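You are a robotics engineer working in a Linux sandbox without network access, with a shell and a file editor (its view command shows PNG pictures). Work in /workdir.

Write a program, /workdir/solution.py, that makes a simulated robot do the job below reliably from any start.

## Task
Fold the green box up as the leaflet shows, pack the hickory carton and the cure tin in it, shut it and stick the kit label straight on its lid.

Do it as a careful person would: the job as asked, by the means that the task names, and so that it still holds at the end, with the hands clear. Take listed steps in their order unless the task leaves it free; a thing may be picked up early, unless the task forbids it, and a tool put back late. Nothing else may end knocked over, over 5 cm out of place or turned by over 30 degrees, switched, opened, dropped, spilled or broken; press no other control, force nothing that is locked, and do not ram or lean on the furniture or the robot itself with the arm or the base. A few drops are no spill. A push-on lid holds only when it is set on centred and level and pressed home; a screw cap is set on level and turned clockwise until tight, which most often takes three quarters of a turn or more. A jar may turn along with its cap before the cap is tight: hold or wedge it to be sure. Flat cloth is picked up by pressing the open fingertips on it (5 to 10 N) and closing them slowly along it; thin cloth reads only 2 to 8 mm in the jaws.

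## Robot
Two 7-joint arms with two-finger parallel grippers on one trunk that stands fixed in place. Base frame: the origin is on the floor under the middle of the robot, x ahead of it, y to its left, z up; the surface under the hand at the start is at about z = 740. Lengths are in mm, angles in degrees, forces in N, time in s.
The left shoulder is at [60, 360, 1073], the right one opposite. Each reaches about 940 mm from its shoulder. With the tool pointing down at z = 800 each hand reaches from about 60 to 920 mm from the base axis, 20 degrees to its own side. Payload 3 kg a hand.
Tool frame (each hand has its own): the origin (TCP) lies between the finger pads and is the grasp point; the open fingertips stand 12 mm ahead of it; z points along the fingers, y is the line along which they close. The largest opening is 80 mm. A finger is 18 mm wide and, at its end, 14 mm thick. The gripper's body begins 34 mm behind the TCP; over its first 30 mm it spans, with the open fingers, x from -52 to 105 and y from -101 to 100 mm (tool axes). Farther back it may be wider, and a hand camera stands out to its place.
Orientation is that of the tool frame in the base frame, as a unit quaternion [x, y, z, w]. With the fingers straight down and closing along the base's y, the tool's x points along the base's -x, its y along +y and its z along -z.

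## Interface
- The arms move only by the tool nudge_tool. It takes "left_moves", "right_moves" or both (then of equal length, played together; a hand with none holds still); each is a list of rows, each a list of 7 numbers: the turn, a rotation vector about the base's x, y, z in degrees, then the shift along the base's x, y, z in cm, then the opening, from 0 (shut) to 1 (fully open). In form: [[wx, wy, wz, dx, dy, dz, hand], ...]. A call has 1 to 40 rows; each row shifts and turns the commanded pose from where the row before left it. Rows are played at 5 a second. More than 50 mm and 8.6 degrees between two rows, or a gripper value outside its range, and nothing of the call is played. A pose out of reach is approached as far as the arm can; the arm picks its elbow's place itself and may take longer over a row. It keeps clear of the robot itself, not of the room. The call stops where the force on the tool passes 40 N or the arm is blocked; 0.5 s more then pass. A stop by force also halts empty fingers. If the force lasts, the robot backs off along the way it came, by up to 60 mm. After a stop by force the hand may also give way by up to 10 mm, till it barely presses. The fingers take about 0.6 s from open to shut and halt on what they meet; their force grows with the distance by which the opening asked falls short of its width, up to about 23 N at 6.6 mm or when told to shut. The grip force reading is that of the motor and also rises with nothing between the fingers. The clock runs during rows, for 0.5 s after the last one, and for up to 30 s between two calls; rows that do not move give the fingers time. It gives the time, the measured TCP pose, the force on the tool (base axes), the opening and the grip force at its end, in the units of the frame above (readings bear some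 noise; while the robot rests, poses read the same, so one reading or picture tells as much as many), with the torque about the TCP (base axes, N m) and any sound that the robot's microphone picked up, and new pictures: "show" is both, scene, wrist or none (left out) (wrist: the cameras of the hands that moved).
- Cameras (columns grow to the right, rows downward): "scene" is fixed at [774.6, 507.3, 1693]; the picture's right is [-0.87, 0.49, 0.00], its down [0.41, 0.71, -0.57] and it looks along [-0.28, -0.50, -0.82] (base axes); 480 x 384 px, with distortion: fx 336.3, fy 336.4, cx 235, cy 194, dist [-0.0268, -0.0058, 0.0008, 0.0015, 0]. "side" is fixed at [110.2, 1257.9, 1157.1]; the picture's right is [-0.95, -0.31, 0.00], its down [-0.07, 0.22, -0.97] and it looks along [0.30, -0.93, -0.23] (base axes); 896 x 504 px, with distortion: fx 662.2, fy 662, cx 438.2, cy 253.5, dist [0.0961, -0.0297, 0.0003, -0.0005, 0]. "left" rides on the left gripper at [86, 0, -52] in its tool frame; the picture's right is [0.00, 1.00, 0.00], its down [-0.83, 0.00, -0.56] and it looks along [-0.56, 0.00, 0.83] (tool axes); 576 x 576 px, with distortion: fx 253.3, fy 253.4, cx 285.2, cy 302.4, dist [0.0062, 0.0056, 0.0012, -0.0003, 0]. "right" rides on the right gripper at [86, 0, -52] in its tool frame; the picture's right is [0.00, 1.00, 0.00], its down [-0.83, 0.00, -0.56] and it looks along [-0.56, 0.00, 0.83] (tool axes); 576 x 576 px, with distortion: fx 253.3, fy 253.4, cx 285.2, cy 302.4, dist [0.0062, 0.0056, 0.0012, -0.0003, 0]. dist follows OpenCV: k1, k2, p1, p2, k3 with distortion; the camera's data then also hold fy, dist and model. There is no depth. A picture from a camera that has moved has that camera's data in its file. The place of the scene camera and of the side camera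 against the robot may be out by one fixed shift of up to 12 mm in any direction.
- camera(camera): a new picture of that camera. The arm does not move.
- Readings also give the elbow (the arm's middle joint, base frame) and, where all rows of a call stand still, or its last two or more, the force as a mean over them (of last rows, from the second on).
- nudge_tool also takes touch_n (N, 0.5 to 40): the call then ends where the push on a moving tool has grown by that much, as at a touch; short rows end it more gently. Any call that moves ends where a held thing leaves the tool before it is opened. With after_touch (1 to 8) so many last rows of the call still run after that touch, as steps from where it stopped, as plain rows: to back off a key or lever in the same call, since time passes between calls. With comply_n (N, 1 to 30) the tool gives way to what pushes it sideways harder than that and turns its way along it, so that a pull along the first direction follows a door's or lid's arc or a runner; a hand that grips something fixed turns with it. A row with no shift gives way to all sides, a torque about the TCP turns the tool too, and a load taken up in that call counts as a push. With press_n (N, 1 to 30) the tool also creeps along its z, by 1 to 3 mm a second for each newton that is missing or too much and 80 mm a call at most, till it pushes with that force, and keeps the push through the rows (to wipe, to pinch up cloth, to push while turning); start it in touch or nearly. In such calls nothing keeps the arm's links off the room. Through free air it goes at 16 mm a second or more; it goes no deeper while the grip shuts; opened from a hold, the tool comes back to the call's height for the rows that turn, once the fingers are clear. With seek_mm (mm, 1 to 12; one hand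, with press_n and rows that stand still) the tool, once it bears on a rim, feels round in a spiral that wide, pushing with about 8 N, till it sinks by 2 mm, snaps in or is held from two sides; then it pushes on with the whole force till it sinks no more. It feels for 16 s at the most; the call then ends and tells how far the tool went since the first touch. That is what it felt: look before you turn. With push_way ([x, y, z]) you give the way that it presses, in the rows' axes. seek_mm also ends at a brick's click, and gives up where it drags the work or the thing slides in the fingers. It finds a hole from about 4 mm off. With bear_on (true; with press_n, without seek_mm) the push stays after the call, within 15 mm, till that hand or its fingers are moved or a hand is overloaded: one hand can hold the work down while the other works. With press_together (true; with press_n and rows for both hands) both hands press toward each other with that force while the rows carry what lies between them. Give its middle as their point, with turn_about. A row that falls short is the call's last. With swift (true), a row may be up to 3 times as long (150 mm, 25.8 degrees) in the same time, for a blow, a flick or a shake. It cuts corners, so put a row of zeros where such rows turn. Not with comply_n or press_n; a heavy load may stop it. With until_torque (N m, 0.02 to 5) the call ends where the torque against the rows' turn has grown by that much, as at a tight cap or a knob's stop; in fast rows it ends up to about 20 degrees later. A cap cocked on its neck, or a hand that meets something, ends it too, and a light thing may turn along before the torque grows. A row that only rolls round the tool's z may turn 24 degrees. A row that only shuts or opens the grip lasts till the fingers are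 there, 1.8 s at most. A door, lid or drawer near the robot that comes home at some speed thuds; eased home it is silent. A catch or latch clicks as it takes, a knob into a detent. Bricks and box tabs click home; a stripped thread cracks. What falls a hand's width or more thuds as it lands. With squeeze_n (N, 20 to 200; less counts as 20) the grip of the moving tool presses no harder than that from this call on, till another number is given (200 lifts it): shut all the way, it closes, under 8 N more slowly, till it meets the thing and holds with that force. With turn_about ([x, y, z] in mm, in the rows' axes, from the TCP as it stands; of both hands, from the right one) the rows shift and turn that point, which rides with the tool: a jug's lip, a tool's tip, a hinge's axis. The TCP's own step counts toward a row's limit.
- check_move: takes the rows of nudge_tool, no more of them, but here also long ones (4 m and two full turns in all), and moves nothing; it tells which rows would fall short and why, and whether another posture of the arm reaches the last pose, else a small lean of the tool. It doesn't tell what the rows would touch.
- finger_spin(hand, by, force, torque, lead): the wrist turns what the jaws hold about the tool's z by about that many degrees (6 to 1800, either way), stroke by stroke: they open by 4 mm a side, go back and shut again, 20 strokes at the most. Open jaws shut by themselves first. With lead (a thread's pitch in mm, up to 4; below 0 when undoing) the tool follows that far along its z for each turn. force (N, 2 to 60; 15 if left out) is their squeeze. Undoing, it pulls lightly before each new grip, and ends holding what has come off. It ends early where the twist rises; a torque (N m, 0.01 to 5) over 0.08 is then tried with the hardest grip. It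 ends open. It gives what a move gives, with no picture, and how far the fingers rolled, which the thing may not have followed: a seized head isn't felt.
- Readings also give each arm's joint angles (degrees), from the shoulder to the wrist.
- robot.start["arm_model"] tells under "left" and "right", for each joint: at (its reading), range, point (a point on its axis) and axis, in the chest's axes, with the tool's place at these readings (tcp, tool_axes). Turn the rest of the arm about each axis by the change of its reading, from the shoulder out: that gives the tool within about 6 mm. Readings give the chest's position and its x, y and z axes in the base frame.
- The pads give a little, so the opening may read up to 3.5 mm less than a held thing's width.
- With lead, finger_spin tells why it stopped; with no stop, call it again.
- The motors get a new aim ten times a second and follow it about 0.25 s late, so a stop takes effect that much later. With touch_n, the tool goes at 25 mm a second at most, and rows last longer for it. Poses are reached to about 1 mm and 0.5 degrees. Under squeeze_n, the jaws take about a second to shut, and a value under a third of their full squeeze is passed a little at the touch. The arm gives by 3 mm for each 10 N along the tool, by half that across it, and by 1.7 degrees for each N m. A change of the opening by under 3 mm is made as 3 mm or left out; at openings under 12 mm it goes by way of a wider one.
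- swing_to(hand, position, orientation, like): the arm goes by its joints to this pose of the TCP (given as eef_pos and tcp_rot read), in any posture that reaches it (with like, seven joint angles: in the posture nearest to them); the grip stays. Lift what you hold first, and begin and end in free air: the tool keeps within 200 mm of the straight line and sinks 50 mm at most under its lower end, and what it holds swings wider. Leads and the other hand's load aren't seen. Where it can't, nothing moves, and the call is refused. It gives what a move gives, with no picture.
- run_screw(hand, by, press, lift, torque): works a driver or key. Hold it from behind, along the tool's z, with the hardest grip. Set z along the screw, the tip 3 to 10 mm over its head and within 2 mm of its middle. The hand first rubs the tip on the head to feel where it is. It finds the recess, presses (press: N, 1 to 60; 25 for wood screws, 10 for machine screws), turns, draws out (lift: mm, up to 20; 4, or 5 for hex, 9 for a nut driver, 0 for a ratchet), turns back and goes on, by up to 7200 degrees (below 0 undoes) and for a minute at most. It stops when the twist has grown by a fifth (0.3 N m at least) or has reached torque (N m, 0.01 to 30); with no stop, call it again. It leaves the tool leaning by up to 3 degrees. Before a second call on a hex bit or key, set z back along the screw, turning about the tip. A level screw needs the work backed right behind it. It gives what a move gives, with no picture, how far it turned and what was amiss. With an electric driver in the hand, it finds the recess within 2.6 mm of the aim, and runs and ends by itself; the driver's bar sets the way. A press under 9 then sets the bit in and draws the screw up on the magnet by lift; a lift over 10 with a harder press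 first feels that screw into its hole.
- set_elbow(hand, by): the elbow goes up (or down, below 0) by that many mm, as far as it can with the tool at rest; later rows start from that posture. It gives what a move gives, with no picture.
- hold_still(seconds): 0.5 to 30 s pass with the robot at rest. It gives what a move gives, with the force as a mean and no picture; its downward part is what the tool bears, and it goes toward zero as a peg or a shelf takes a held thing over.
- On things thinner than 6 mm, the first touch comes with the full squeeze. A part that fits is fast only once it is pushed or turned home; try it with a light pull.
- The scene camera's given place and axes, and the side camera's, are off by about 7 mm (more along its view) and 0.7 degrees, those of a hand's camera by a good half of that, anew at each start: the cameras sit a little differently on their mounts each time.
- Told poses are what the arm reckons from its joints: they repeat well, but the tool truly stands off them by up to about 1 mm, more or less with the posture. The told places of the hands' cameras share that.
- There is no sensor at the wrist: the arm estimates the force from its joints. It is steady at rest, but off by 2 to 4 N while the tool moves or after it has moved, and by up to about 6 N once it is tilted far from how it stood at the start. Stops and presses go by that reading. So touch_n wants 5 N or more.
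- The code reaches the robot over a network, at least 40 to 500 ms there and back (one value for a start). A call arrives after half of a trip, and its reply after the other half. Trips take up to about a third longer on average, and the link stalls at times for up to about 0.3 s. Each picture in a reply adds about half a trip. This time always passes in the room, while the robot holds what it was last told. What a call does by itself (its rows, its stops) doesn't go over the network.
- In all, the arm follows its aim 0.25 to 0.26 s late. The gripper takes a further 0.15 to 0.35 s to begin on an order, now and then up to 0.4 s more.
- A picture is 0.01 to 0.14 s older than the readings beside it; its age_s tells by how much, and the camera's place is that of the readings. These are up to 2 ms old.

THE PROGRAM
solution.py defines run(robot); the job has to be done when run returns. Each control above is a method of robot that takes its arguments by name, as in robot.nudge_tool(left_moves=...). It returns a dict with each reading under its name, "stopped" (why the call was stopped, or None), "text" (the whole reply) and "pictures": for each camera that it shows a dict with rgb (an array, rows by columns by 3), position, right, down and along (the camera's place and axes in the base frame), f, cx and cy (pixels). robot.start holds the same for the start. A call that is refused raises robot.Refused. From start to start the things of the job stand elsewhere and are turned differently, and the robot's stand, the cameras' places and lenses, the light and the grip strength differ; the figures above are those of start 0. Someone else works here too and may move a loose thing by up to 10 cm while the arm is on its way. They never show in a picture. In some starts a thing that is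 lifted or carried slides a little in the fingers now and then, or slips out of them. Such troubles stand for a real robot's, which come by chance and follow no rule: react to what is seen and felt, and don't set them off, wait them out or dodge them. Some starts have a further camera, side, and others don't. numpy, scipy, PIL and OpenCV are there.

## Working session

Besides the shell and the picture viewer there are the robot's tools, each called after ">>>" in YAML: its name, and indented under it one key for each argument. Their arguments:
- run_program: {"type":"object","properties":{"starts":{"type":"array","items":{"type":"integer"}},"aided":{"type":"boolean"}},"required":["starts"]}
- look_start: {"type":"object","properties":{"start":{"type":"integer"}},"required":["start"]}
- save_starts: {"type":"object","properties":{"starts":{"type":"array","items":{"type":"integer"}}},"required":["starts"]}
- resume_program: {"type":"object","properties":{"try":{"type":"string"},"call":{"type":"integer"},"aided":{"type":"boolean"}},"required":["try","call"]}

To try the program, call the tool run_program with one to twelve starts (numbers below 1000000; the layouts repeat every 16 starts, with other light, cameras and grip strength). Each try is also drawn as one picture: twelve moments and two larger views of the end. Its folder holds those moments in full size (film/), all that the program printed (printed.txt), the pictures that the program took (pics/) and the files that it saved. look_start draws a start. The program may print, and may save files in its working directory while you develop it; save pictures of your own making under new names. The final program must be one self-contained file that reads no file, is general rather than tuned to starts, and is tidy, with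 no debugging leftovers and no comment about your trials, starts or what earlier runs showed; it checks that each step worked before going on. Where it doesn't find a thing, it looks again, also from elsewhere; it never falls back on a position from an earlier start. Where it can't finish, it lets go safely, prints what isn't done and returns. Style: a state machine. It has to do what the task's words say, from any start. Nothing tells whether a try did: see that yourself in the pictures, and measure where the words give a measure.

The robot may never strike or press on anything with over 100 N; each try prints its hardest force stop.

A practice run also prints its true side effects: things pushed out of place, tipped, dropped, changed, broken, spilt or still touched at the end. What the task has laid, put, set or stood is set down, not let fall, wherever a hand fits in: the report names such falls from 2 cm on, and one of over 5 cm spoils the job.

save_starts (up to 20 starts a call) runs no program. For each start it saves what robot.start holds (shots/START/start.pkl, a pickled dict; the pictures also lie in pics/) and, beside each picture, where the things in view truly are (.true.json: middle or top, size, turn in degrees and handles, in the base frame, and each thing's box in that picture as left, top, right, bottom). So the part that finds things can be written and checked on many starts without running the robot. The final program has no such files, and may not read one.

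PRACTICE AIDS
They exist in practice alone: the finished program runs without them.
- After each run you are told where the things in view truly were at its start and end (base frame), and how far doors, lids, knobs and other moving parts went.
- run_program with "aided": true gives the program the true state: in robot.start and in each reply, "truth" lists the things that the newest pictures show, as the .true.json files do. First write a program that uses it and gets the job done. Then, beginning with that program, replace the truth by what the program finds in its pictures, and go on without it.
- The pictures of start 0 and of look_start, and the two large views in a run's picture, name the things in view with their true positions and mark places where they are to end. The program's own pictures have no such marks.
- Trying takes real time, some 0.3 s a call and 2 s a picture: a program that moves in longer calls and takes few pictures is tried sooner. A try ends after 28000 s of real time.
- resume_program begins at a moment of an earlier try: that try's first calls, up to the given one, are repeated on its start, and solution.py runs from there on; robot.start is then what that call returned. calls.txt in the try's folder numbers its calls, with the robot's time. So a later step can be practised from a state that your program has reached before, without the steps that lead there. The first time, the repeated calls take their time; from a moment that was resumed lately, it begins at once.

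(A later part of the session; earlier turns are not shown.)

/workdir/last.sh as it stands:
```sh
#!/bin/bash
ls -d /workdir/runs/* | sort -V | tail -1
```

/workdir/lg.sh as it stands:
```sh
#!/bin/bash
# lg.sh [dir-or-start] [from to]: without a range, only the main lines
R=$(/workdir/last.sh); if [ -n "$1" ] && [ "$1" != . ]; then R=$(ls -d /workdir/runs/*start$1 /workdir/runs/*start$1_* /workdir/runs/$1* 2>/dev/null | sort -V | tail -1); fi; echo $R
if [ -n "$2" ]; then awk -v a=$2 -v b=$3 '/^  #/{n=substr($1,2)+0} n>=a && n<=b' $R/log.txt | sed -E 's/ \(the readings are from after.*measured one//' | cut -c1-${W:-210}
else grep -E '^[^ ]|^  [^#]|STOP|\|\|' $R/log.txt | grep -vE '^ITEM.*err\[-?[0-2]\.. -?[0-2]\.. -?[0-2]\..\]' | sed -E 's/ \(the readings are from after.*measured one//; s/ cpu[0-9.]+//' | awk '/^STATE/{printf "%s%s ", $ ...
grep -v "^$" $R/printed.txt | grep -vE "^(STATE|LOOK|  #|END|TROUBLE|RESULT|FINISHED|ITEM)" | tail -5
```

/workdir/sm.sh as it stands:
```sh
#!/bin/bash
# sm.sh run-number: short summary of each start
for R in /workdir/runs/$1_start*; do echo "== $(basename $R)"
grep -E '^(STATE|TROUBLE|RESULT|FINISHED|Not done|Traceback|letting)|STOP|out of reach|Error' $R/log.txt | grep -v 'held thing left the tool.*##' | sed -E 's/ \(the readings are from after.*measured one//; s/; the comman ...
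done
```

>>> run_program:
  starts: [170,171,172,173,174,175]
  aided: true

```text
start 170: the program ran to its end; ended at 554 s after 211 calls; force stops 1, the hardest at 40 N; side effects: none; picture: runs/122_start170/film.png
truly, at the start (base frame, mm): green box middle [510.0, -61.0, 741.0], turned -108.0 degrees; hickory carton middle [703.0, 317.0, 750.0], turned -80.0 degrees; green box inside top [513.0, -62.0, 743.0], turned -108.0 degrees; cure tin middle [487.0, 320.0, 750.0], turned 86.0 degrees; kit label middle [633.0, -425.0, 815.0], turned -74.0 degrees; green box right back ear middle [561.0, -220.0, 741.0], turned to 0.0 degrees (shut 90.0, open 0.0); green box left inner wall middle [575.0, 141.0, 741.0], turned to 0.0 degrees (shut 90.0, open 0.0); green box left front ear middle [458.0, 97.0, 741.0], turned to -0.0 degrees (shut 90.0, open 0.0); green box right lid wing middle [661.0, -237.0, 741.0], turned to 0.0 degrees (shut 90.0, open 0.0); green box left wall top middle [564.0, 107.0, 741.0], turned to 0.0 degrees (shut 90.0, open 0.0); green box right outer wall middle [466.0, -195.0, 741.0], turned to 0.0 degrees (shut 90.0, open 0.0); green box right wall top middle [455.0, -230.0, 741.0], turned to 0.0 degrees (shut 90.0, open 0.0); green box right inner wall middle [445.0, -263.0, 741.0], turned to 0.0 degrees (shut 90.0, open 0.0); green box left outer wall middle [553.0, 73.0, 741.0], turned to 0.0 degrees (shut 90.0, open 0.0); label feeder middle [657.0, -418.0, 777.0], turned -74.0 degrees; green box back wall middle [604.0, -92.0, 741.0], turned to -0.0 degrees (shut 90.0, open 0.0)
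truly, at the end (base frame, mm): green box middle [499.0, 119.0, 741.0], turned -90.0 degrees; hickory carton middle [852.0, 514.0, 750.0], turned -1.0 degrees; green box inside top [503.0, 119.0, 743.0], turned -90.0 degrees; cure tin middle [705.0, 478.0, 750.0], turned 135.0 degrees; kit label middle [633.0, -425.0, 815.0], turned -74.0 degrees; crisp chilli rasher middle [640.0, 660.0, 815.0], turned 0.0 degrees; green box right lid wing middle [575.0, -2.0, 872.0], turned to 0.4 degrees (shut 90.0, open 0.0); green box tuck flap middle [587.0, 119.0, 964.0], turned to -0.4 degrees (shut 90.0, open 0.0); crisp maple rasher middle [578.0, 660.0, 815.0], turned 0.0 degrees; green box right wall top middle [499.0, 14.0, 807.0], turned to 89.5 degrees (shut 90.0, open 0.0); green box lid middle [575.0, 119.0, 871.0], turned to -6.6 degrees (shut 90.0, open 0.0); baking rack middle [547.0, 660.0, 798.0], turned 0.0 degrees; crisp herb rasher middle [516.0, 660.0, 815.0], turned 0.0 degrees; green box right outer wall middle [499.0, 11.0, 774.0], turned to 89.6 degrees (shut 90.0, open 0.0); green box right back ear middle [536.0, 14.0, 773.0], turned to 89.6 degrees (shut 90.0, open 0.0); green box right inner wall middle [499.0, 18.0, 775.0], turned to 89.9 degrees (shut 90.0, open 0.0)
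truly, parts that move: green box right back ear turns from 90 (shut) to 0 (open) degrees: 0 at the start, -3 to 165.4 on the way, 89.6 at the end; green box left inner wall turns from 90 (shut) to 0 (open) degrees: 0 at the start, 0 to 108.2 on the way, 91.3 at the end; green box left front ear turns from 90 (shut) to 0 (open) degrees: -0 at the start, -55.5 to 160.8 on the way, 89.6 at the end; green box right lid wing turns from 90 (shut) to 0 (open) degrees: 0 at the start, 0 to 0.5 on the way, 0.4 at the end; green box left wall top turns from 90 (shut) to 0 (open) degrees: 0 at the start, 0 to 99.4 on the way, 88.1 at the end; green box right outer wall turns from 90 (shut) to 0 (open) degrees: 0 at the start, 0 to 90.4 on the way, 89.6 at the end; green box right wall top turns from 90 (shut) to 0 (open) degrees: 0 at the start, -0.1 to 90.5 on the way, 89.5 at the end; green box right inner wall turns from 90 (shut) to 0 (open) degrees: 0 at the start, 0 to 109 on the way, 89.9 at the end

start 171: the program ran to its end; ended at 856 s after 347 calls; force stops 2, the hardest at 40 N; side effects: none; picture: runs/122_start171/film.png
truly, at the start (base frame, mm): green box middle [464.0, -93.0, 741.0], turned -114.0 degrees; hickory carton middle [402.0, 269.0, 750.0], turned 119.0 degrees; green box inside top [467.0, -95.0, 743.0], turned -114.0 degrees; cure tin middle [523.0, 375.0, 750.0], turned -172.0 degrees; kit label middle [452.0, -461.0, 815.0], turned -85.0 degrees; green box left inner wall middle [551.0, 100.0, 741.0], turned to 0.0 degrees (shut 90.0, open 0.0); green box lid middle [643.0, -174.0, 741.0], turned to -0.0 degrees (shut 90.0, open 0.0); green box left wall top middle [536.0, 68.0, 741.0], turned to 0.0 degrees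 (shut 90.0, open 0.0); green box right lid wing middle [594.0, -285.0, 741.0], turned to 0.0 degrees (shut 90.0, open 0.0); green box tuck flap middle [728.0, -213.0, 741.0], turned to -0.0 degrees (shut 90.0, open 0.0); green box left outer wall middle [522.0, 35.0, 741.0], turned to 0.0 degrees (shut 90.0, open 0.0); green box left front ear middle [430.0, 70.0, 741.0], turned to -0.0 degrees (shut 90.0, open 0.0); green box back wall middle [554.0, -134.0, 741.0], turned to -0.0 degrees (shut 90.0, open 0.0); green box right back ear middle [498.0, -257.0, 741.0], turned to 0.0 degrees (shut 90.0, open 0.0); green box left back ear middle [608.0, -11.0, 741.0], turned to 0.0 degrees (shut 90.0, open 0.0); green box left lid wing middle [694.0, -64.0, 741.0], turned to 0.0 degrees (shut 90.0, open 0.0)
truly, at the end (base frame, mm): green box middle [501.0, 67.0, 741.0], turned -91.0 degrees; hickory carton middle [505.0, 25.0, 753.0], turned 180.0 degrees; green box inside top [505.0, 67.0, 743.0], turned -91.0 degrees; cure tin middle [505.0, 111.0, 753.0], turned -178.0 degrees; kit label middle [503.0, 47.0, 806.0], turned -90.0 degrees; green box right wall top middle [500.0, -38.0, 807.0], turned to 84.0 degrees (shut 90.0, open 0.0); green box left wall top middle [502.0, 173.0, 807.0], turned to 90.0 degrees (shut 90.0, open 0.0); green box right lid wing middle [500.0, -30.0, 780.0], turned to 89.1 degrees (shut 90.0, open 0.0); green box right outer wall middle [500.0, -41.0, 774.0], turned to 89.6 degrees (shut 90.0, open 0.0); green box left lid wing middle [502.0, 164.0, 780.0], turned to 90.9 degrees (shut 90.0, open 0.0); green box left outer wall middle [502.0, 176.0, 774.0], turned to 89.6 degrees (shut 90.0, open 0.0); green box right inner wall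 middle [500.0, -34.0, 775.0], turned to 95.3 degrees (shut 90.0, open 0.0); green box right back ear middle [536.0, -38.0, 772.0], turned to 89.6 degrees (shut 90.0, open 0.0); green box left inner wall middle [502.0, 169.0, 774.0], turned to 89.4 degrees (shut 90.0, open 0.0); green box left back ear middle [538.0, 172.0, 772.0], turned to 89.6 degrees (shut 90.0, open 0.0); green box right front ear middle [463.0, -37.0, 773.0], turned to 89.6 degrees (shut 90.0, open 0.0)
truly, parts that move: green box left inner wall turns from 90 (shut) to 0 (open) degrees: 0 at the start, 0 to 108.6 on the way, 89.4 at the end; green box lid turns from 90 (shut) to 0 (open) degrees: -0 at the start, -68.6 to 91.5 on the way, 91.5 at the end; green box left wall top turns from 90 (shut) to 0 (open) degrees: 0 at the start, 0 to 99.5 on the way, 90 at the end; green box right lid wing turns from 90 (shut) to 0 (open) degrees: 0 at the start, 0 to 165.1 on the way, 89.1 at the end; green box tuck flap turns from 90 (shut) to 0 (open) degrees: -0 at the start, -0.2 to 113.6 on the way, 88.1 at the end; green box left outer wall turns from 90 (shut) to 0 (open) degrees: 0 at the start, 0 to 90.4 on the way, 89.6 at the end; green box left front ear turns from 90 (shut) to 0 (open) degrees: -0 at the start, -54.6 to 159 on the way, 89.6 at the end; green box back wall turns from 90 (shut) to 0 (open) degrees: -0 at the start, -0 to 91.2 on the way, 90.6 at the end

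start 172: the program ran to its end; ended at 1032 s after 375 calls; force stops 0; side effects: none; picture: runs/122_start172/film.png
truly, at the start (base frame, mm): green box middle [722.0, 80.0, 742.0], turned 70.0 degrees; hickory carton middle [671.0, 468.0, 750.0], turned 157.0 degrees; green box inside top [719.0, 82.0, 743.0], turned 70.0 degrees; cure tin middle [503.0, 339.0, 750.0], turned 119.0 degrees; kit label middle [699.0, -276.0, 815.0], turned -54.0 degrees; green box right lid wing middle [578.0, 262.0, 742.0], turned to -0.0 degrees (shut 90.0, open 0.0); green box tuck flap middle [450.0, 179.0, 742.0], turned to 0.0 degrees (shut 90.0, open 0.0); green box left inner wall middle [650.0, -119.0, 742.0], turned to -0.0 degrees (shut 90.0, open 0.0); green box left back ear middle [584.0, -13.0, 742.0], turned to -0.0 degrees (shut 90.0, open 0.0); green box left wall top middle [662.0, -86.0, 742.0], turned to -0.0 degrees (shut 90.0, open 0.0); green box lid middle [538.0, 147.0, 742.0], turned to -0.0 degrees (shut 90.0, open 0.0); green box left lid wing middle [495.0, 34.0, 742.0], turned to -0.0 degrees (shut 90.0, open 0.0); green box left outer wall middle [674.0, -52.0, 742.0], turned to 0.0 degrees (shut 90.0, open 0.0); label feeder middle [720.0, -261.0, 777.0], turned -54.0 degrees; green box right back ear middle [677.0, 240.0, 742.0], turned to -0.0 degrees (shut 90.0, open 0.0); green box back wall middle [629.0, 114.0, 742.0], turned to -0.0 degrees (shut 90.0, open 0.0)
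truly, at the end (base frame, mm): green box middle [521.0, 56.0, 741.0], turned -91.0 degrees; hickory carton middle [525.0, 14.0, 753.0], turned 180.0 degrees; green box inside top [525.0, 56.0, 743.0], turned -91.0 degrees; cure tin middle [524.0, 96.0, 753.0], turned 179.0 degrees; kit label middle [717.0, -262.0, 816.0], turned -54.0 degrees; label feeder middle [720.0, -261.0, 777.0], turned -54.0 degrees; green box right wall top middle [520.0, -49.0, 807.0], turned to 89.3 degrees (shut 90.0, open 0.0); green box right back ear middle [557.0, -49.0, 772.0], turned to 89.6 degrees (shut 90.0, open 0.0); green box right outer wall middle [520.0, -52.0, 774.0], turned to 89.6 degrees (shut 90.0, open 0.0); green box right lid wing middle [521.0, -40.0, 780.0], turned to 91.0 degrees (shut 90.0, open 0.0); green box right inner wall middle [521.0, -45.0, 775.0], turned to 90.0 degrees (shut 90.0, open 0.0); green box right front ear middle [484.0, -48.0, 773.0], turned to 89.6 degrees (shut 90.0, open 0.0); green box left wall top middle [522.0, 162.0, 806.0], turned to 90.6 degrees (shut 90.0, open 0.0); green box left outer wall middle [522.0, 165.0, 774.0], turned to 89.6 degrees (shut 90.0, open 0.0); green box left lid wing middle [523.0, 152.0, 780.0], turned to 93.0 degrees (shut 90.0, open 0.0); green box left inner wall middle [522.0, 158.0, 774.0], turned to 88.7 degrees (shut 90.0, open 0.0)
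truly, parts that move: green box right lid wing turns from 90 (shut) to 0 (open) degrees: -0 at the start, -0 to 166.1 on the way, 91 at the end; green box tuck flap turns from 90 (shut) to 0 (open) degrees: 0 at the start, -0.5 to 112.4 on the way, 88.1 at the end; green box left inner wall turns from 90 (shut) to 0 (open) degrees: -0 at the start, -0 to 109.4 on the way, 88.7 at the end; green box left back ear turns from 90 (shut) to 0 (open) degrees: -0 at the start, -1.3 to 161.4 on the way, 89.6 at the end; green box left wall top turns from 90 (shut) to 0 (open) degrees: -0 at the start, -0 to 99.5 on the way, 90.6 at the end; green box lid turns from 90 (shut) to 0 (open) degrees: -0 at the start, -68 to 91.5 on the way, 91.5 at the end; green box left lid wing turns from 90 (shut) to 0 (open) degrees: -0 at the start, -0 to 168.2 on the way, 93 at the end; green box left outer wall turns from 90 (shut) to 0 (open) degrees: 0 at the start, 0 to 90.4 on the way, 89.6 at the end

start 173: the program ran to its end; ended at 789 s after 355 calls; force stops 3, the hardest at 40 N; side effects: none; picture: runs/122_start173/film.png
truly, at the start (base frame, mm): green box middle [557.0, 101.0, 741.0], turned -84.0 degrees; hickory carton middle [721.0, 413.0, 750.0], turned -80.0 degrees; green box inside top [561.0, 101.0, 743.0], turned -84.0 degrees; cure tin middle [501.0, 439.0, 750.0], turned 119.0 degrees; kit label middle [673.0, -256.0, 815.0], turned -63.0 degrees; green box left inner wall middle [534.0, 311.0, 741.0], turned to 0.0 degrees (shut 90.0, open 0.0); label feeder middle [697.0, -245.0, 777.0], turned -63.0 degrees; green box left wall top middle [538.0, 276.0, 741.0], turned to 0.0 degrees (shut 90.0, open 0.0); green box right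 inner wall middle [581.0, -110.0, 741.0], turned to 0.0 degrees (shut 90.0, open 0.0); green box right wall top middle [577.0, -75.0, 741.0], turned to 0.0 degrees (shut 90.0, open 0.0); green box left outer wall middle [542.0, 241.0, 741.0], turned to 0.0 degrees (shut 90.0, open 0.0); green box left back ear middle [640.0, 245.0, 741.0], turned to 0.0 degrees (shut 90.0, open 0.0); green box right outer wall middle [573.0, -40.0, 741.0], turned to 0.0 degrees (shut 90.0, open 0.0); green box right back ear middle [669.0, -23.0, 741.0], turned to 0.0 degrees (shut 90.0, open 0.0); green box right front ear middle [475.0, -44.0, 741.0], turned to -0.0 degrees (shut 90.0, open 0.0); green box left front ear middle [445.0, 224.0, 741.0], turned to -0.0 degrees (shut 90.0, open 0.0)
truly, at the end (base frame, mm): green box middle [501.0, 63.0, 741.0], turned -90.0 degrees; hickory carton middle [504.0, 22.0, 753.0], turned -1.0 degrees; green box inside top [505.0, 63.0, 743.0], turned -90.0 degrees; cure tin middle [505.0, 106.0, 753.0], turned 179.0 degrees; kit label middle [504.0, 45.0, 806.0], turned -91.0 degrees; green box right wall top middle [501.0, -42.0, 807.0], turned to 88.3 degrees (shut 90.0, open 0.0); green box left wall top middle [502.0, 169.0, 807.0], turned to 89.7 degrees (shut 90.0, open 0.0); green box right lid wing middle [501.0, -34.0, 780.0], turned to 89.7 degrees (shut 90.0, open 0.0); green box right outer wall middle [501.0, -45.0, 774.0], turned to 89.6 degrees (shut 90.0, open 0.0); green box left lid wing middle [503.0, 160.0, 780.0], turned to 91.8 degrees (shut 90.0, open 0.0); green box left outer wall middle [502.0, 172.0, 774.0], turned to 89.6 degrees (shut 90.0, open 0.0); green box right inner wall middle [501.0, -38.0, 775.0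], turned to 91.1 degrees (shut 90.0, open 0.0); green box right back ear middle [537.0, -42.0, 772.0], turned to 89.6 degrees (shut 90.0, open 0.0); green box left inner wall middle [502.0, 165.0, 775.0], turned to 89.7 degrees (shut 90.0, open 0.0); green box left back ear middle [539.0, 168.0, 772.0], turned to 89.6 degrees (shut 90.0, open 0.0); green box right front ear middle [464.0, -41.0, 773.0], turned to 89.6 degrees (shut 90.0, open 0.0)
truly, parts that move: green box left inner wall turns from 90 (shut) to 0 (open) degrees: 0 at the start, 0 to 109.7 on the way, 89.7 at the end; green box left wall top turns from 90 (shut) to 0 (open) degrees: 0 at the start, 0 to 99.3 on the way, 89.7 at the end; green box right inner wall turns from 90 (shut) to 0 (open) degrees: 0 at the start, 0 to 108.5 on the way, 91.1 at the end; green box right wall top turns from 90 (shut) to 0 (open) degrees: 0 at the start, -0.1 to 88.4 on the way, 88.3 at the end; green box left outer wall turns from 90 (shut) to 0 (open) degrees: 0 at the start, 0 to 90.4 on the way, 89.6 at the end; green box left back ear turns from 90 (shut) to 0 (open) degrees: 0 at the start, -1.2 to 161.6 on the way, 89.6 at the end; green box right outer wall turns from 90 (shut) to 0 (open) degrees: 0 at the start, 0 to 90.4 on the way, 89.6 at the end; green box right back ear turns from 90 (shut) to 0 (open) degrees: 0 at the start, -2.4 to 162 on the way, 89.6 at the end

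start 174: the program ran to its end; ended at 1063 s after 390 calls; force stops 1, the hardest at 40 N; side effects: none; picture: runs/122_start174/film.png
truly, at the start (base frame, mm): green box middle [633.0, 55.0, 742.0], turned 105.0 degrees; hickory carton middle [707.0, 597.0, 750.0], turned 52.0 degrees; green box inside top [629.0, 54.0, 743.0], turned 105.0 degrees; cure tin middle [572.0, 352.0, 750.0], turned -81.0 degrees; kit label middle [566.0, -254.0, 815.0], turned -58.0 degrees; green box right inner wall middle [580.0, 260.0, 742.0], turned to -0.0 degrees (shut 90.0, open 0.0); green box right wall top middle [588.0, 226.0, 742.0], turned to -0.0 degrees (shut 90.0, open 0.0); green box right outer wall middle [598.0, 191.0, 742.0], turned to 0.0 degrees (shut 90.0, open 0.0); green box right back ear middle [505.0, 160.0, 742.0], turned to -0.0 degrees (shut 90.0, open 0.0); green box right front ear middle [694.0, 210.0, 742.0], turned to -0.0 degrees (shut 90.0, open 0.0); label feeder middle [588.0, -241.0, 777.0], turned -58.0 degrees; green box left lid wing middle [472.0, -113.0, 742.0], turned to -0.0 degrees (shut 90.0, open 0.0); green box left back ear middle [573.0, -101.0, 742.0], turned to -0.0 degrees (shut 90.0, open 0.0); green box right lid wing middle [411.0, 122.0, 742.0], turned to -0.0 degrees (shut 90.0, open 0.0); green box lid middle [443.0, 5.0, 742.0], turned to -0.0 degrees (shut 90.0, open 0.0); green box back wall middle [537.0, 30.0, 742.0], turned to -0.0 degrees (shut 90.0, open 0.0)
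truly, at the end (base frame, mm): green box middle [501.0, 75.0, 741.0], turned -90.0 degrees; hickory carton middle [504.0, 32.0, 753.0], turned 0.0 degrees; green box inside top [505.0, 75.0, 743.0], turned -90.0 degrees; cure tin middle [503.0, 116.0, 753.0], turned 1.0 degrees; kit label middle [502.0, 55.0, 806.0], turned -90.0 degrees; green box left wall top middle [501.0, 180.0, 807.0], turned to 84.2 degrees (shut 90.0, open 0.0); green box right wall top middle [501.0, -30.0, 807.0], turned to 89.4 degrees (shut 90.0, open 0.0); label feeder middle [588.0, -241.0, 777.0], turned -58.0 degrees; green box left outer wall middle [501.0, 183.0, 774.0], turned to 89.6 degrees (shut 90.0, open 0.0); green box left lid wing middle [502.0, 170.0, 780.0], turned to 93.2 degrees (shut 90.0, open 0.0); green box right lid wing middle [502.0, -22.0, 780.0], turned to 91.0 degrees (shut 90.0, open 0.0); green box right outer wall middle [501.0, -34.0, 774.0], turned to 89.6 degrees (shut 90.0, open 0.0); green box left inner wall middle [501.0, 176.0, 775.0], turned to 95.2 degrees (shut 90.0, open 0.0); green box left back ear middle [537.0, 180.0, 772.0], turned to 89.6 degrees (shut 90.0, open 0.0); green box right inner wall middle [501.0, -27.0, 775.0], turned to 89.9 degrees (shut 90.0, open 0.0); green box right back ear middle [537.0, -30.0, 772.0], turned to 89.6 degrees (shut 90.0, open 0.0)
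truly, parts that move: green box right inner wall turns from 90 (shut) to 0 (open) degrees: -0 at the start, -0 to 109.3 on the way, 89.9 at the end; green box right wall top turns from 90 (shut) to 0 (open) degrees: -0 at the start, -0.1 to 94.5 on the way, 89.4 at the end; green box right outer wall turns from 90 (shut) to 0 (open) degrees: 0 at the start, 0 to 90.4 on the way, 89.6 at the end; green box right back ear turns from 90 (shut) to 0 (open) degrees: -0 at the start, -0 to 158 on the way, 89.6 at the end; green box right front ear turns from 90 (shut) to 0 (open) degrees: -0 at the start, -49.2 to 159 on the way, 89.6 at the end; green box left lid wing turns from 90 (shut) to 0 (open) degrees: -0 at the start, -0 to 167.5 on the way, 93.2 at the end; green box left back ear turns from 90 (shut) to 0 (open) degrees: -0 at the start, -0 to 160 on the way, 89.6 at the end; green box right lid wing turns from 90 (shut) to 0 (open) degrees: -0 at the start, -0 to 164.8 on the way, 91 at the end

start 175: the program ran to its end; ended at 1099 s after 395 calls; force stops 5, the hardest at 40 N; side effects: none; picture: runs/122_start175/film.png
truly, at the start (base frame, mm): green box middle [512.0, -95.0, 742.0], turned 81.0 degrees; hickory carton middle [476.0, 314.0, 750.0], turned -141.0 degrees; green box inside top [508.0, -95.0, 743.0], turned 81.0 degrees; cure tin middle [389.0, 196.0, 750.0], turned -91.0 degrees; kit label middle [573.0, -451.0, 815.0], turned -89.0 degrees; green box left inner wall middle [478.0, -305.0, 742.0], turned to -0.0 degrees (shut 90.0, open 0.0); green box left wall top middle [483.0, -270.0, 742.0], turned to -0.0 degrees (shut 90.0, open 0.0); green box left outer wall middle [489.0, -235.0, 742.0],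 turned to 0.0 degrees (shut 90.0, open 0.0); label feeder middle [599.0, -450.0, 777.0], turned -89.0 degrees; green box left front ear middle [587.0, -244.0, 742.0], turned to -0.0 degrees (shut 90.0, open 0.0); green box right inner wall middle [547.0, 114.0, 742.0], turned to -0.0 degrees (shut 90.0, open 0.0); green box right wall top middle [541.0, 79.0, 742.0], turned to -0.0 degrees (shut 90.0, open 0.0); green box left back ear middle [394.0, -213.0, 742.0], turned to -0.0 degrees (shut 90.0, open 0.0); green box right outer wall middle [535.0, 44.0, 742.0], turned to -0.0 degrees (shut 90.0, open 0.0); green box right back ear middle [438.0, 54.0, 742.0], turned to -0.0 degrees (shut 90.0, open 0.0); green box right front ear middle [631.0, 22.0, 742.0], turned to -0.0 degrees (shut 90.0, open 0.0)
truly, at the end (base frame, mm): green box middle [503.0, 48.0, 741.0], turned -91.0 degrees; hickory carton middle [506.0, 6.0, 753.0], turned 179.0 degrees; green box inside top [507.0, 48.0, 743.0], turned -91.0 degrees; cure tin middle [506.0, 90.0, 753.0], turned -1.0 degrees; kit label middle [506.0, 30.0, 806.0], turned -91.0 degrees; green box right wall top middle [502.0, -57.0, 807.0], turned to 89.7 degrees (shut 90.0, open 0.0); green box left wall top middle [505.0, 154.0, 807.0], turned to 89.9 degrees (shut 90.0, open 0.0); green box right lid wing middle [502.0, -48.0, 780.0], turned to 91.3 degrees (shut 90.0, open 0.0); green box left lid wing middle [505.0, 145.0, 780.0], turned to 91.5 degrees (shut 90.0, open 0.0); green box right outer wall middle [502.0, -60.0, 774.0], turned to 89.6 degrees (shut 90.0, open 0.0); green box left outer wall middle [505.0, 157.0, 774.0], turned to 89.6 degrees (shut 90.0, open 0.0); green box right inner wall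 middle [502.0, -53.0, 775.0], turned to 89.6 degrees (shut 90.0, open 0.0); green box right back ear middle [538.0, -57.0, 772.0], turned to 89.6 degrees (shut 90.0, open 0.0); green box left inner wall middle [505.0, 150.0, 774.0], turned to 89.5 degrees (shut 90.0, open 0.0); green box left back ear middle [541.0, 153.0, 772.0], turned to 89.6 degrees (shut 90.0, open 0.0); green box left front ear middle [468.0, 154.0, 773.0], turned to 89.6 degrees (shut 90.0, open 0.0)
truly, parts that move: green box left inner wall turns from 90 (shut) to 0 (open) degrees: -0 at the start, -0 to 106.4 on the way, 89.5 at the end; green box left wall top turns from 90 (shut) to 0 (open) degrees: -0 at the start, -0 to 99.4 on the way, 89.9 at the end; green box left outer wall turns from 90 (shut) to 0 (open) degrees: 0 at the start, 0 to 90.4 on the way, 89.6 at the end; green box left front ear turns from 90 (shut) to 0 (open) degrees: -0 at the start, -54.5 to 162 on the way, 89.6 at the end; green box right inner wall turns from 90 (shut) to 0 (open) degrees: -0 at the start, -0.4 to 110.5 on the way, 89.6 at the end; green box right wall top turns from 90 (shut) to 0 (open) degrees: -0 at the start, -0.3 to 99.2 on the way, 89.7 at the end; green box left back ear turns from 90 (shut) to 0 (open) degrees: -0 at the start, -1.2 to 159.4 on the way, 89.6 at the end; green box right outer wall turns from 90 (shut) to 0 (open) degrees: -0 at the start, -0 to 90.4 on the way, 89.6 at the end
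```

```bash
cd /workdir; W=200 ./sm.sh 122
```

```text
== 122_start170
survey#0 clear_table#4x3 place_blank#26x2 raise_front#34
  #58 fold_front_wall:1207 t=144 | r[54.0 -21.7 36.7] F[-0 -1 1] g0.0 STOP: stopped in row 3 (left hand): the force on the tool passed its limit at 40 N ## F=137 Lfe=-6 Rfe=-6 box[2 11] y2 raise_front#66 raise_back#68x2 fold_ears#93x3 raise_sides#123x3 roll_right#155x2 roll_left#174x2 pack#196
TROUBLE pack the hickory carton is not in the jaws pack#202
  #205 snap:1570 t=545 | l[824.2 537.8 155.7] F[-1 -1 0] g80.0 || left hand out of reach: row 3 (row 3: the arm is stretched; short by 42.0 mm and 3.0 degrees) ## lid=-7 box[499 119] y-90 
TROUBLE pack out of reach 
pack: out of reach 
  #206 let_go:1560 t=546 | l[823.6 537.5 164.3] F[-1 -2 0] g80.0 || left hand out of reach: row 4 (row 4: the arm is stretched; short by 9.0 mm and 0.0 degrees) ## lid=-7 box[499 119] y-90 
letting go: out of reach pack#206
  #207 snap:1570 t=548 | l[-416.5 322.1 184.4] F[1 -2 0] g80.0 | r[250.9 19.5 360.1] F[-0 1 1] g79.6 || left hand out of reach: row 1 (row 1: the arm is stretched; short by 21.0 mm and 0.0 degrees) ## 
TROUBLE pack out of reach 
pack: out of reach 
  #208 let_go:1560 t=550 | l[821.1 536.4 192.5] F[-2 -0 0] g80.0 || left hand out of reach: row 4 (row 4: the arm is stretched; short by 9.0 mm and 0.0 degrees) ## lid=-7 box[499 119] y-90 
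letting go: out of reach pack#208
  #209 snap:1570 t=551 | l[-415.3 319.9 203.4] F[1 -2 1] g80.0 | r[250.8 19.7 360.0] F[-0 0 1] g79.6 || left hand out of reach: row 1 (row 1: the arm is stretched; short by 22.0 mm and 0.0 degrees) ## 
TROUBLE pack out of reach 
pack: out of reach 
  #210 let_go:1560 t=553 | l[819.3 535.4 211.7] F[-0 -1 0] g80.0 || left hand out of reach: row 4 (row 4: the arm is stretched; short by 9.0 mm and 0.0 degrees) ## lid=-7 box[499 119] y-90 
letting go: out of reach pack#210
  #211 snap:1570 t=554 | l[-414.8 316.6 221.2] F[1 -1 -1] g80.0 | r[249.9 20.1 360.3] F[-0 -0 -0] g79.6 || left hand out of reach: row 1 (row 1: the arm is stretched; short by 30.0 mm and 0.0 degrees) 
TROUBLE pack out of reach 
RESULT kit label[544 134 75] y16 t0; cure tin[-359 206 10] y45 t0; hickory carton[-395 353 10] y89 t0; lid=-7 tk=-0 Lw=0 Rw=0 
FINISHED #211 t=554 
== 122_start171
survey#0 clear_table#4x3 place_blank#26
  #31 place_blank:1704 t=78 | l[454.5 153.6 1.3] F[-1 2 0] g0.0 | r[489.0 -254.6 1.0] F[1 -1 0] g0.0 STOP: stopped in row 7 (right hand): the force on the tool passed its limit at 40 N ##  box[479 -53 place_blank#33 raise_front#35x2 raise_back#72
  #93 fold_back_wall:1242 t=224 | l[-20.3 309.1 82.0] F[-2 -0 -0] g0.0 | (r F[1 -2 7]) STOP: stopped in row 6 (right hand): the force on the tool passed its limit at 40 N ## F=85 B=25 lid=2 Rfe=-23 bo raise_back#98 fold_ears#99x3 raise_sides#129x3 roll_right#161x2 roll_left#180x2 pack#202x3 fold_wings#230x4 fold_tuck#266x2 shut#284x2 stick_label#302 press_label#324 finish#346
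RESULT kit label[20 2 66] y1 t2; cure tin[-44 3 13] y-87 t0; hickory carton[42 5 13] y-89 t0; RT=84 RI=95 
FINISHED #347 t=856 
== 122_start172
survey#0 clear_table#4x3 place_blank#26x4 raise_front#48
  #60 prise_front_wall:1181 t=175 | (l F[0 -3 25]) | r[2.7 -106.9 54.0] F[-0 0 -1] g0.0 || right hand out of reach: row 5 (row 5: the arm would meet the other arm; short by 4.0 mm and 0.0 degrees) ##  
TROUBLE raise_front out of reach 
raise_front: out of reach 
  #61 let_go:1560 t=178 | (l F[-3 -0 24]) | r[486.5 112.7 54.8] F[0 1 -1] g36.0 || right hand out of reach: row 4 (row 4: the arm would meet the other arm; short by 16.0 mm and 0.0 degrees) ## F=19 bo 
letting go: out of reach 
  #63 let_go:1560 t=185 | r[489.0 112.3 99.7] F[1 1 -3] g72.0 || right hand out of reach: row 6 (row 6: the arm would meet the other arm; short by 5.0 mm and 0.0 degrees) ## F=19 box[600 119] y-88 
letting go: out of reach raise_front#63
TROUBLE raise_front the front wall does not come up raise_front#90x2 raise_back#114x2 fold_ears#139x3 raise_sides#170x3 roll_right#202x2 roll_left#223x2 pack#247
TROUBLE pack stopped in row 4 (left hand): the held thing left the tool pack#254x3 fold_wings#282x4 fold_tuck#318x2 shut#336x2 stick_label#354
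TROUBLE stick_label the label is still on its feeder stick_label#364
TROUBLE stick_label the label is still on its feeder 
RESULT kit label[315 202 76] y37 t0; cure tin[-40 2 13] y-90 t0; hickory carton[42 5 13] y-89 t0; 
FINISHED #374 t=1032 
== 122_start173
survey#0 clear_table#4x3 place_blank#26x2 raise_front#35
  #61 fold_front_wall:1205 t=126 | r[55.8 -102.4 39.3] F[-2 -1 1] g0.0 STOP: stopped in row 4 (left hand): the force on the tool passed its limit at 40 N ## F=56 box[2 5] y1 
  #64 fold_front_wall:1207 t=132 | r[53.8 -24.4 35.6] F[0 -4 5] g0.0 STOP: stopped in row 3 (left hand): the force on the tool passed its limit at 40 N ## F=138 Lfe=-7 Rfe=-7 box[3 9] y2 raise_front#72 raise_back#75x2 fold_ears#101x3 raise_sides#131x3 roll_right#163x2 roll_left#182x2 pack#209x3 fold_wings#237x4 fold_tuck#273x2 shut#291x2 stick_label#309 press_label#331
  #339 press_on_lid:1467 t=766 | l[18.8 22.0 67.4] F[-1 -1 -1] g20.1 STOP: stopped in row 4 (left hand): the force on the tool passed its limit at 40 N ## F=89 B=90 lid=92 tk=88 Lw=92 RT=88 Rw=90 box[ finish#354
RESULT kit label[18 3 66] y-1 t2; cure tin[-43 4 13] y89 t0; hickory carton[41 3 13] y89 t0; 
FINISHED #355 t=789 
== 122_start174
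survey#0 clear_table#4x2 place_blank#15x3
  #35 place_blank:1704 t=110 | l[413.8 267.5 1.4] F[-0 0 1] g0.0 | r[690.8 -96.2 1.1] F[2 1 -0] g0.0 STOP: stopped in row 3 (left hand): the force on the tool passed its limit at 40 N ##  box[587 177] place_blank#37x2 raise_front#45
  #68 prise_front_wall:1181 t=196 | (l F[0 -0 24]) | r[0.8 -105.1 52.5] F[-1 -10 4] g0.0 || right hand out of reach: row 4 (row 4: the arm would meet the other arm; short by 4.0 mm and 0.0 degrees) ## 
TROUBLE raise_front out of reach 
raise_front: out of reach 
  #69 let_go:1560 t=199 | (l F[-0 0 24]) | r[457.2 121.5 60.2] F[0 -0 -0] g36.1 || right hand out of reach: row 4 (row 4: the arm would meet the other arm; short by 9.0 mm and 0.0 degrees) ## F=24 box 
letting go: out of reach 
  #71 let_go:1560 t=207 | r[458.8 121.4 100.5] F[0 1 -1] g72.0 || right hand out of reach: row 6 (row 6: the arm would meet the other arm; short by 9.0 mm and 0.0 degrees) ## F=24 box[567 119] y-91 
letting go: out of reach raise_front#71x2 raise_back#94
  #116 fold_back_wall:1243 t=325 | l[48.8 -38.0 196.9] F[0 2 4] g0.0 | (r F[2 -5 20]) || left hand out of reach: row 17 (row 17: the arm would meet the other arm; short by 10.0 mm and 0.0 degrees) ##  
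TROUBLE raise_back out of reach 
raise_back: out of reach raise_back#119
  #128 fold_back_wall:1243 t=360 | l[49.3 -47.0 192.5] F[1 1 2] g0.0 | (r F[3 -6 19]) || left hand out of reach: row 16 (row 16: the arm would meet the other arm; short by 6.0 mm and 0.0 degrees) ## F 
TROUBLE raise_back out of reach 
raise_back: out of reach raise_back#130 fold_ears#132x3 raise_sides#165x3 roll_right#197x2 roll_left#217x2 pack#245x3 fold_wings#273x4 fold_tuck#309
  #315 hold_by_tuck:1364 t=876 | (l F[-0 -0 8]) | r[44.8 56.1 236.2] F[-0 0 0] g63.7 || right hand out of reach: row 11 (row 11: the arm would meet the other arm; short by 8.0 mm and 0.0 degrees) ## F fold_tuck#325 shut#327x2 stick_label#345 press_label#367 finish#389
RESULT kit label[20 1 66] y0 t2; cure tin[-41 2 13] y-89 t0; hickory carton[43 3 13] y-90 t0; LT=84 LI=95 
FINISHED #390 t=1062 
== 122_start175
survey#0 clear_table#4x2
TROUBLE clear_table stopped in row 2 (left hand): the held thing left the tool clear_table#22x2 place_blank#33
  #40 place_blank:1704 t=117 | l[464.9 286.3 1.2] F[-0 1 2] g1.5 | r[604.2 -98.4 1.4] F[-0 -1 -1] g0.0 STOP: stopped in row 26 (left hand): the force on the tool passed its limit at 40 N ##  box[562 9 
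  #41 place_blank:1704 t=118 | l[474.4 287.3 1.4] F[-3 3 1] g0.0 | r[590.1 -104.0 1.4] F[1 -2 -1] g0.0 STOP: stopped in row 3 (left hand): the force on the tool passed its limit at 40 N ##  box[560 94 
TROUBLE place_blank stopped in row 3 (left hand): the force on the tool passed its limit at 40 N place_blank#43x2
  #56 place_blank:1704 t=180 | l[506.1 355.8 1.4] F[-2 1 1] g8.9 | r[603.9 -94.6 1.8] F[-3 -0 -1] g0.0 STOP: stopped in row 16 (left hand): the force on the tool passed its limit at 40 N ##  box[481 6 
  #57 place_blank:1704 t=181 | l[534.5 355.7 1.1] F[-2 1 3] g0.0 | r[578.4 -105.4 1.0] F[0 -0 -1] g0.0 STOP: stopped in row 5 (left hand): the force on the tool passed its limit at 40 N ##  box[471 68 
TROUBLE place_blank stopped in row 5 (left hand): the force on the tool passed its limit at 40 N place_blank#60
  #66 place_blank:1704 t=210 | l[587.5 344.8 0.6] F[-3 1 4] g0.0 | r[525.2 -116.5 0.6] F[0 0 -0] g0.0 STOP: stopped in row 10 (left hand): the force on the tool passed its limit at 40 N ##  box[462 80 place_blank#68 raise_front#70x2 raise_back#108x3 fold_ears#143x3 raise_sides#176x3 roll_right#208x2 roll_left#229x2 pack#251x3 fold_wings#279x4 fold_tuck#315x2 shut#332x2 stick_label#350 press_label#372 finish#394
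RESULT kit label[18 3 66] y0 t2; cure tin[-42 2 13] y-90 t0; hickory carton[42 4 13] y-90 t0; 
FINISHED #395 t=1099 
```

```bash
cd /workdir; W=250 ./lg.sh 122_start172 354 375; W=220 ./lg.sh 122_start174 345 356
```

```text
/workdir/runs/122_start172
  #354 snap:1570 t=979 | l[-250.7 20.3 359.6] F[-0 -1 -1] g79.9 | r[250.4 19.5 359.2] F[-0 1 0] g80.0 ## Lw=93 Rw=91 box[-0 -0] y-1
LOOK #354 q=0.92 [522 56 -91] cpu0.7 err[0.5 -0.0 0.2] F=90 B=90 lid=85 tk=90
STATE stick_label #354 t=979
  #355 snap:1570 t=983 | r[-29.9 0.3 205.0] F[-1 -0 -1] g80.0 ## Lw=93 Rw=91 box[-374 52] y-37
  #356 peel_label:1454 t=985 | r[0.1 -28.7 99.0] F[-0 1 -1] g80.0 ## Lw=93 Rw=91 box[-373 55] y-37 label[-0.0 0.7 75.0] y-0.4 t0
  #357 peel_label:1455 t=988 | r[-0.9 -16.7 72.2] F[-0 -1 -2] g80.0 ## B=91 Rw=91 box[-373 55] y-37 label[-0.0 0.7 75.0] y-0.4 t0
  #358 peel_label:1456 t=992 | r[0.1 10.1 96.5] F[1 -1 -2] g80.0 ## B=91 Rw=91 box[-373 55] y-37 label[-0.6 23.5 76.0] y-0.4 t0
  #359 peel_label:1457 t=995 | r[-0.0 -27.6 86.6] F[1 2 -0] g0.0 ## B=91 Rw=91 box[-373 55] y-37 label[-0.6 23.5 76.0] y-0.4 t0
  #360 peel_label:1458 t=997 | r[0.3 -24.3 104.1] F[1 -0 -2] g0.0 ## Lw=93 Rw=91 box[-373 55] y-37 label[-0.6 23.5 76.0] y-0.4 t0
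  #361 peel_label:1459 t=999 | r[0.3 -12.0 140.2] F[1 0 -2] g0.0 ## Lw=93 Rw=91 box[-373 55] y-37 label[-0.6 23.5 76.0] y-0.4 t0
  #362 peel_label:1460 t=1002 | r[-30.5 0.1 205.1] F[1 1 -0] g0.0 ## B=91 Lw=93 Rw=91 box[-373 55] y-37 label[-0.6 23.5 76.0] y-0.4 t0
  #363 snap:1570 t=1003 | r[-30.6 0.6 204.9] F[1 2 0] g0.0 ## B=91 Lw=93 Rw=91 box[-373 55] y-37
TROUBLE stick_label the label is still on its feeder
stick_label: the label is still on its feeder
  #364 let_go:1560 t=1006 | r[680.5 -252.3 300.2] F[-1 1 -1] g36.0 ## Lw=93 Rw=91 box[521 56] y-91
STATE stick_label #364 t=1006
  #365 snap:1570 t=1009 | l[-250.2 19.8 360.4] F[-0 -2 0] g79.9 | r[250.2 19.9 359.7] F[-2 0 -1] g80.0 ## Lw=93 Rw=91 box[-0 -1] y-1
LOOK #365 q=0.94 [522 56 -91] cpu0.2 err[0.9 0.1 0.3] F=90 B=90 lid=85 tk=90
  #366 snap:1570 t=1012 | r[-30.2 0.3 204.7] F[1 1 -0] g80.0 ## B=91 Lw=93 Rw=91 box[-373 55] y-37
  #367 peel_label:1454 t=1014 | r[-0.3 -28.5 99.5] F[1 0 -2] g80.0 ## Lw=93 Rw=91 box[-373 54] y-37 label[-0.8 24.7 76.0] y-0.1 t0
  #368 peel_label:1455 t=1017 | r[0.3 -17.2 71.4] F[1 -1 -2] g80.0 ## B=91 Rw=91 box[-373 54] y-37 label[-0.8 24.7 76.0] y-0.1 t0
  #369 peel_label:1456 t=1020 | r[-0.9 11.2 96.4] F[-0 -1 0] g80.0 ## B=91 Rw=91 box[-373 54] y-37 label[-0.8 24.7 76.0] y-0.1 t0
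  #370 peel_label:1457 t=1024 | r[0.3 -27.9 87.5] F[0 -0 -1] g0.0 ## B=91 Rw=91 box[-373 54] y-37 label[-0.8 24.7 76.0] y-0.1 t0
  #371 peel_label:1458 t=1026 | r[0.9 -23.7 104.2] F[-1 0 -1] g0.0 ## Lw=93 Rw=91 box[-373 54] y-37 label[-0.8 24.7 76.0] y-0.1 t0
  #372 peel_label:1459 t=1028 | r[-0.4 -12.0 139.5] F[-1 1 -2] g0.0 ## Lw=93 Rw=91 box[-373 54] y-37 label[-0.8 24.7 76.0] y-0.1 t0
  #373 peel_label:1460 t=1030 | r[-30.2 0.3 205.1] F[2 2 -1] g0.0 ## Lw=93 Rw=91 box[-373 54] y-37 label[-0.8 24.7 76.0] y-0.1 t0
  #374 snap:1570 t=1032 | r[-30.1 0.4 204.9] F[2 2 -1] g0.0 ## Lw=93 Rw=91 box[-373 54] y-37
TROUBLE stick_label the label is still on its feeder
END
RESULT kit label[315 202 76] y37 t0; cure tin[-40 2 13] y-90 t0; hickory carton[42 5 13] y-89 t0;
FINISHED #374 t=1032
/workdir/runs/122_start174
  #345 snap:1570 t=957 | l[-250.9 20.8 359.8] F[1 1 -0] g79.8 | r[250.3 20.9 359.8] F[-1 2 -1] g79.6 ## LT=84 LI=95 Lw=93 Rw=91 box[-1 -1] y0
LOOK #345 q=0.92 [501 75 -90] cpu0.7 err[0.7 -0.3 -0.1] F=90 B=90 lid=85 tk=90 LT=90(84) LI=90(95)
STATE stick_label #345 t=957
  #346 snap:1570 t=961 | r[-30.8 -0.3 204.7] F[-0 0 -0] g79.6 ## B=91 lid=91 LT=84 Rw=91 box[-315 115] y-31
  #347 peel_label:1454 t=963 | r[0.3 -28.6 99.6] F[1 1 -0] g79.6 J[-12 -16 8 131 24 68 -104][0 12 11 147 13 10 -123] ## B=91 lid=91 LT=84 Rw=91 box[-316 116] y-31 label[-0.8 0.6 75.0] y0.6 t0
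  #348 peel_label:1455 t=966 | r[-0.2 -17.8 71.2] F[0 0 -1] g79.6 J[-12 -16 8 131 24 68 -104][0 18 11 145 13 6 -123] ## B=91 lid=91 LT=84 Rw=91 box[-316 116] y-31 label[-0.8 0.6 75.0] y0.6 t0
  #349 peel_label:1456 t=970 | r[-0.2 11.6 96.0] F[0 -0 -1] g79.6 J[-12 -16 8 131 24 68 -104][3 17 9 140 10 11 -120] ## B=91 lid=91 LT=84 Rw=91 box[-316 116] y-31 label[0.5 16.2 91.0] y-0.4 t0
  #350 peel_label:1457 t=973 | r[-0.3 -28.3 88.1] F[0 3 -1] g0.5 J[-12 -16 8 131 24 68 -104][-1 14 12 147 14 7 -124] ## B=91 lid=91 LT=84 Rw=91 box[-316 116] y-31 label[-0.8 6.4 97.0] y0.6 t8
  #351 peel_label:1458 t=974 | r[0.8 -23.5 103.5] F[0 2 -2] g0.5 J[-12 -16 8 131 24 68 -104][-1 12 12 146 13 10 -123] ## B=91 lid=91 LT=84 Rw=91 box[-316 116] y-31 label[-0.1 9.5 104.0] y0.6 t31
  #352 peel_label:1459 t=977 | r[-0.5 -12.5 140.2] F[-0 1 -1] g0.5 J[-12 -16 8 131 24 68 -104][-0 7 12 145 11 16 -121] ## B=91 lid=91 LT=84 Rw=91 box[-316 116] y-31 label[-1.5 9.2 123.0] y0.6 t57
  #353 peel_label:1460 t=980 | r[-30.2 -0.2 205.3] F[-0 1 -1] g0.5 ## B=91 lid=91 LT=84 Rw=91 box[-316 116] y-31 label[-31.4 0.5 179.0] y-0.4 t90
  #354 snap:1570 t=981 | r[-30.1 -0.1 205.1] F[-0 1 -1] g0.5 ## B=91 lid=91 LT=84 Rw=91 box[-316 116] y-31
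  #355 offer_label:1477 t=985 | r[18.3 0.1 260.8] F[-0 1 0] g0.5 ## F=89 B=91 lid=91 tk=88 LT=84 Rw=91 box[-0 -1] y0
  #356 offer_label:1479 t=988 | r[18.7 0.8 169.8] F[-1 2 1] g0.5 ## F=89 B=91 lid=91 tk=88 LT=84 Rw=91 box[-0 -1] y0
```

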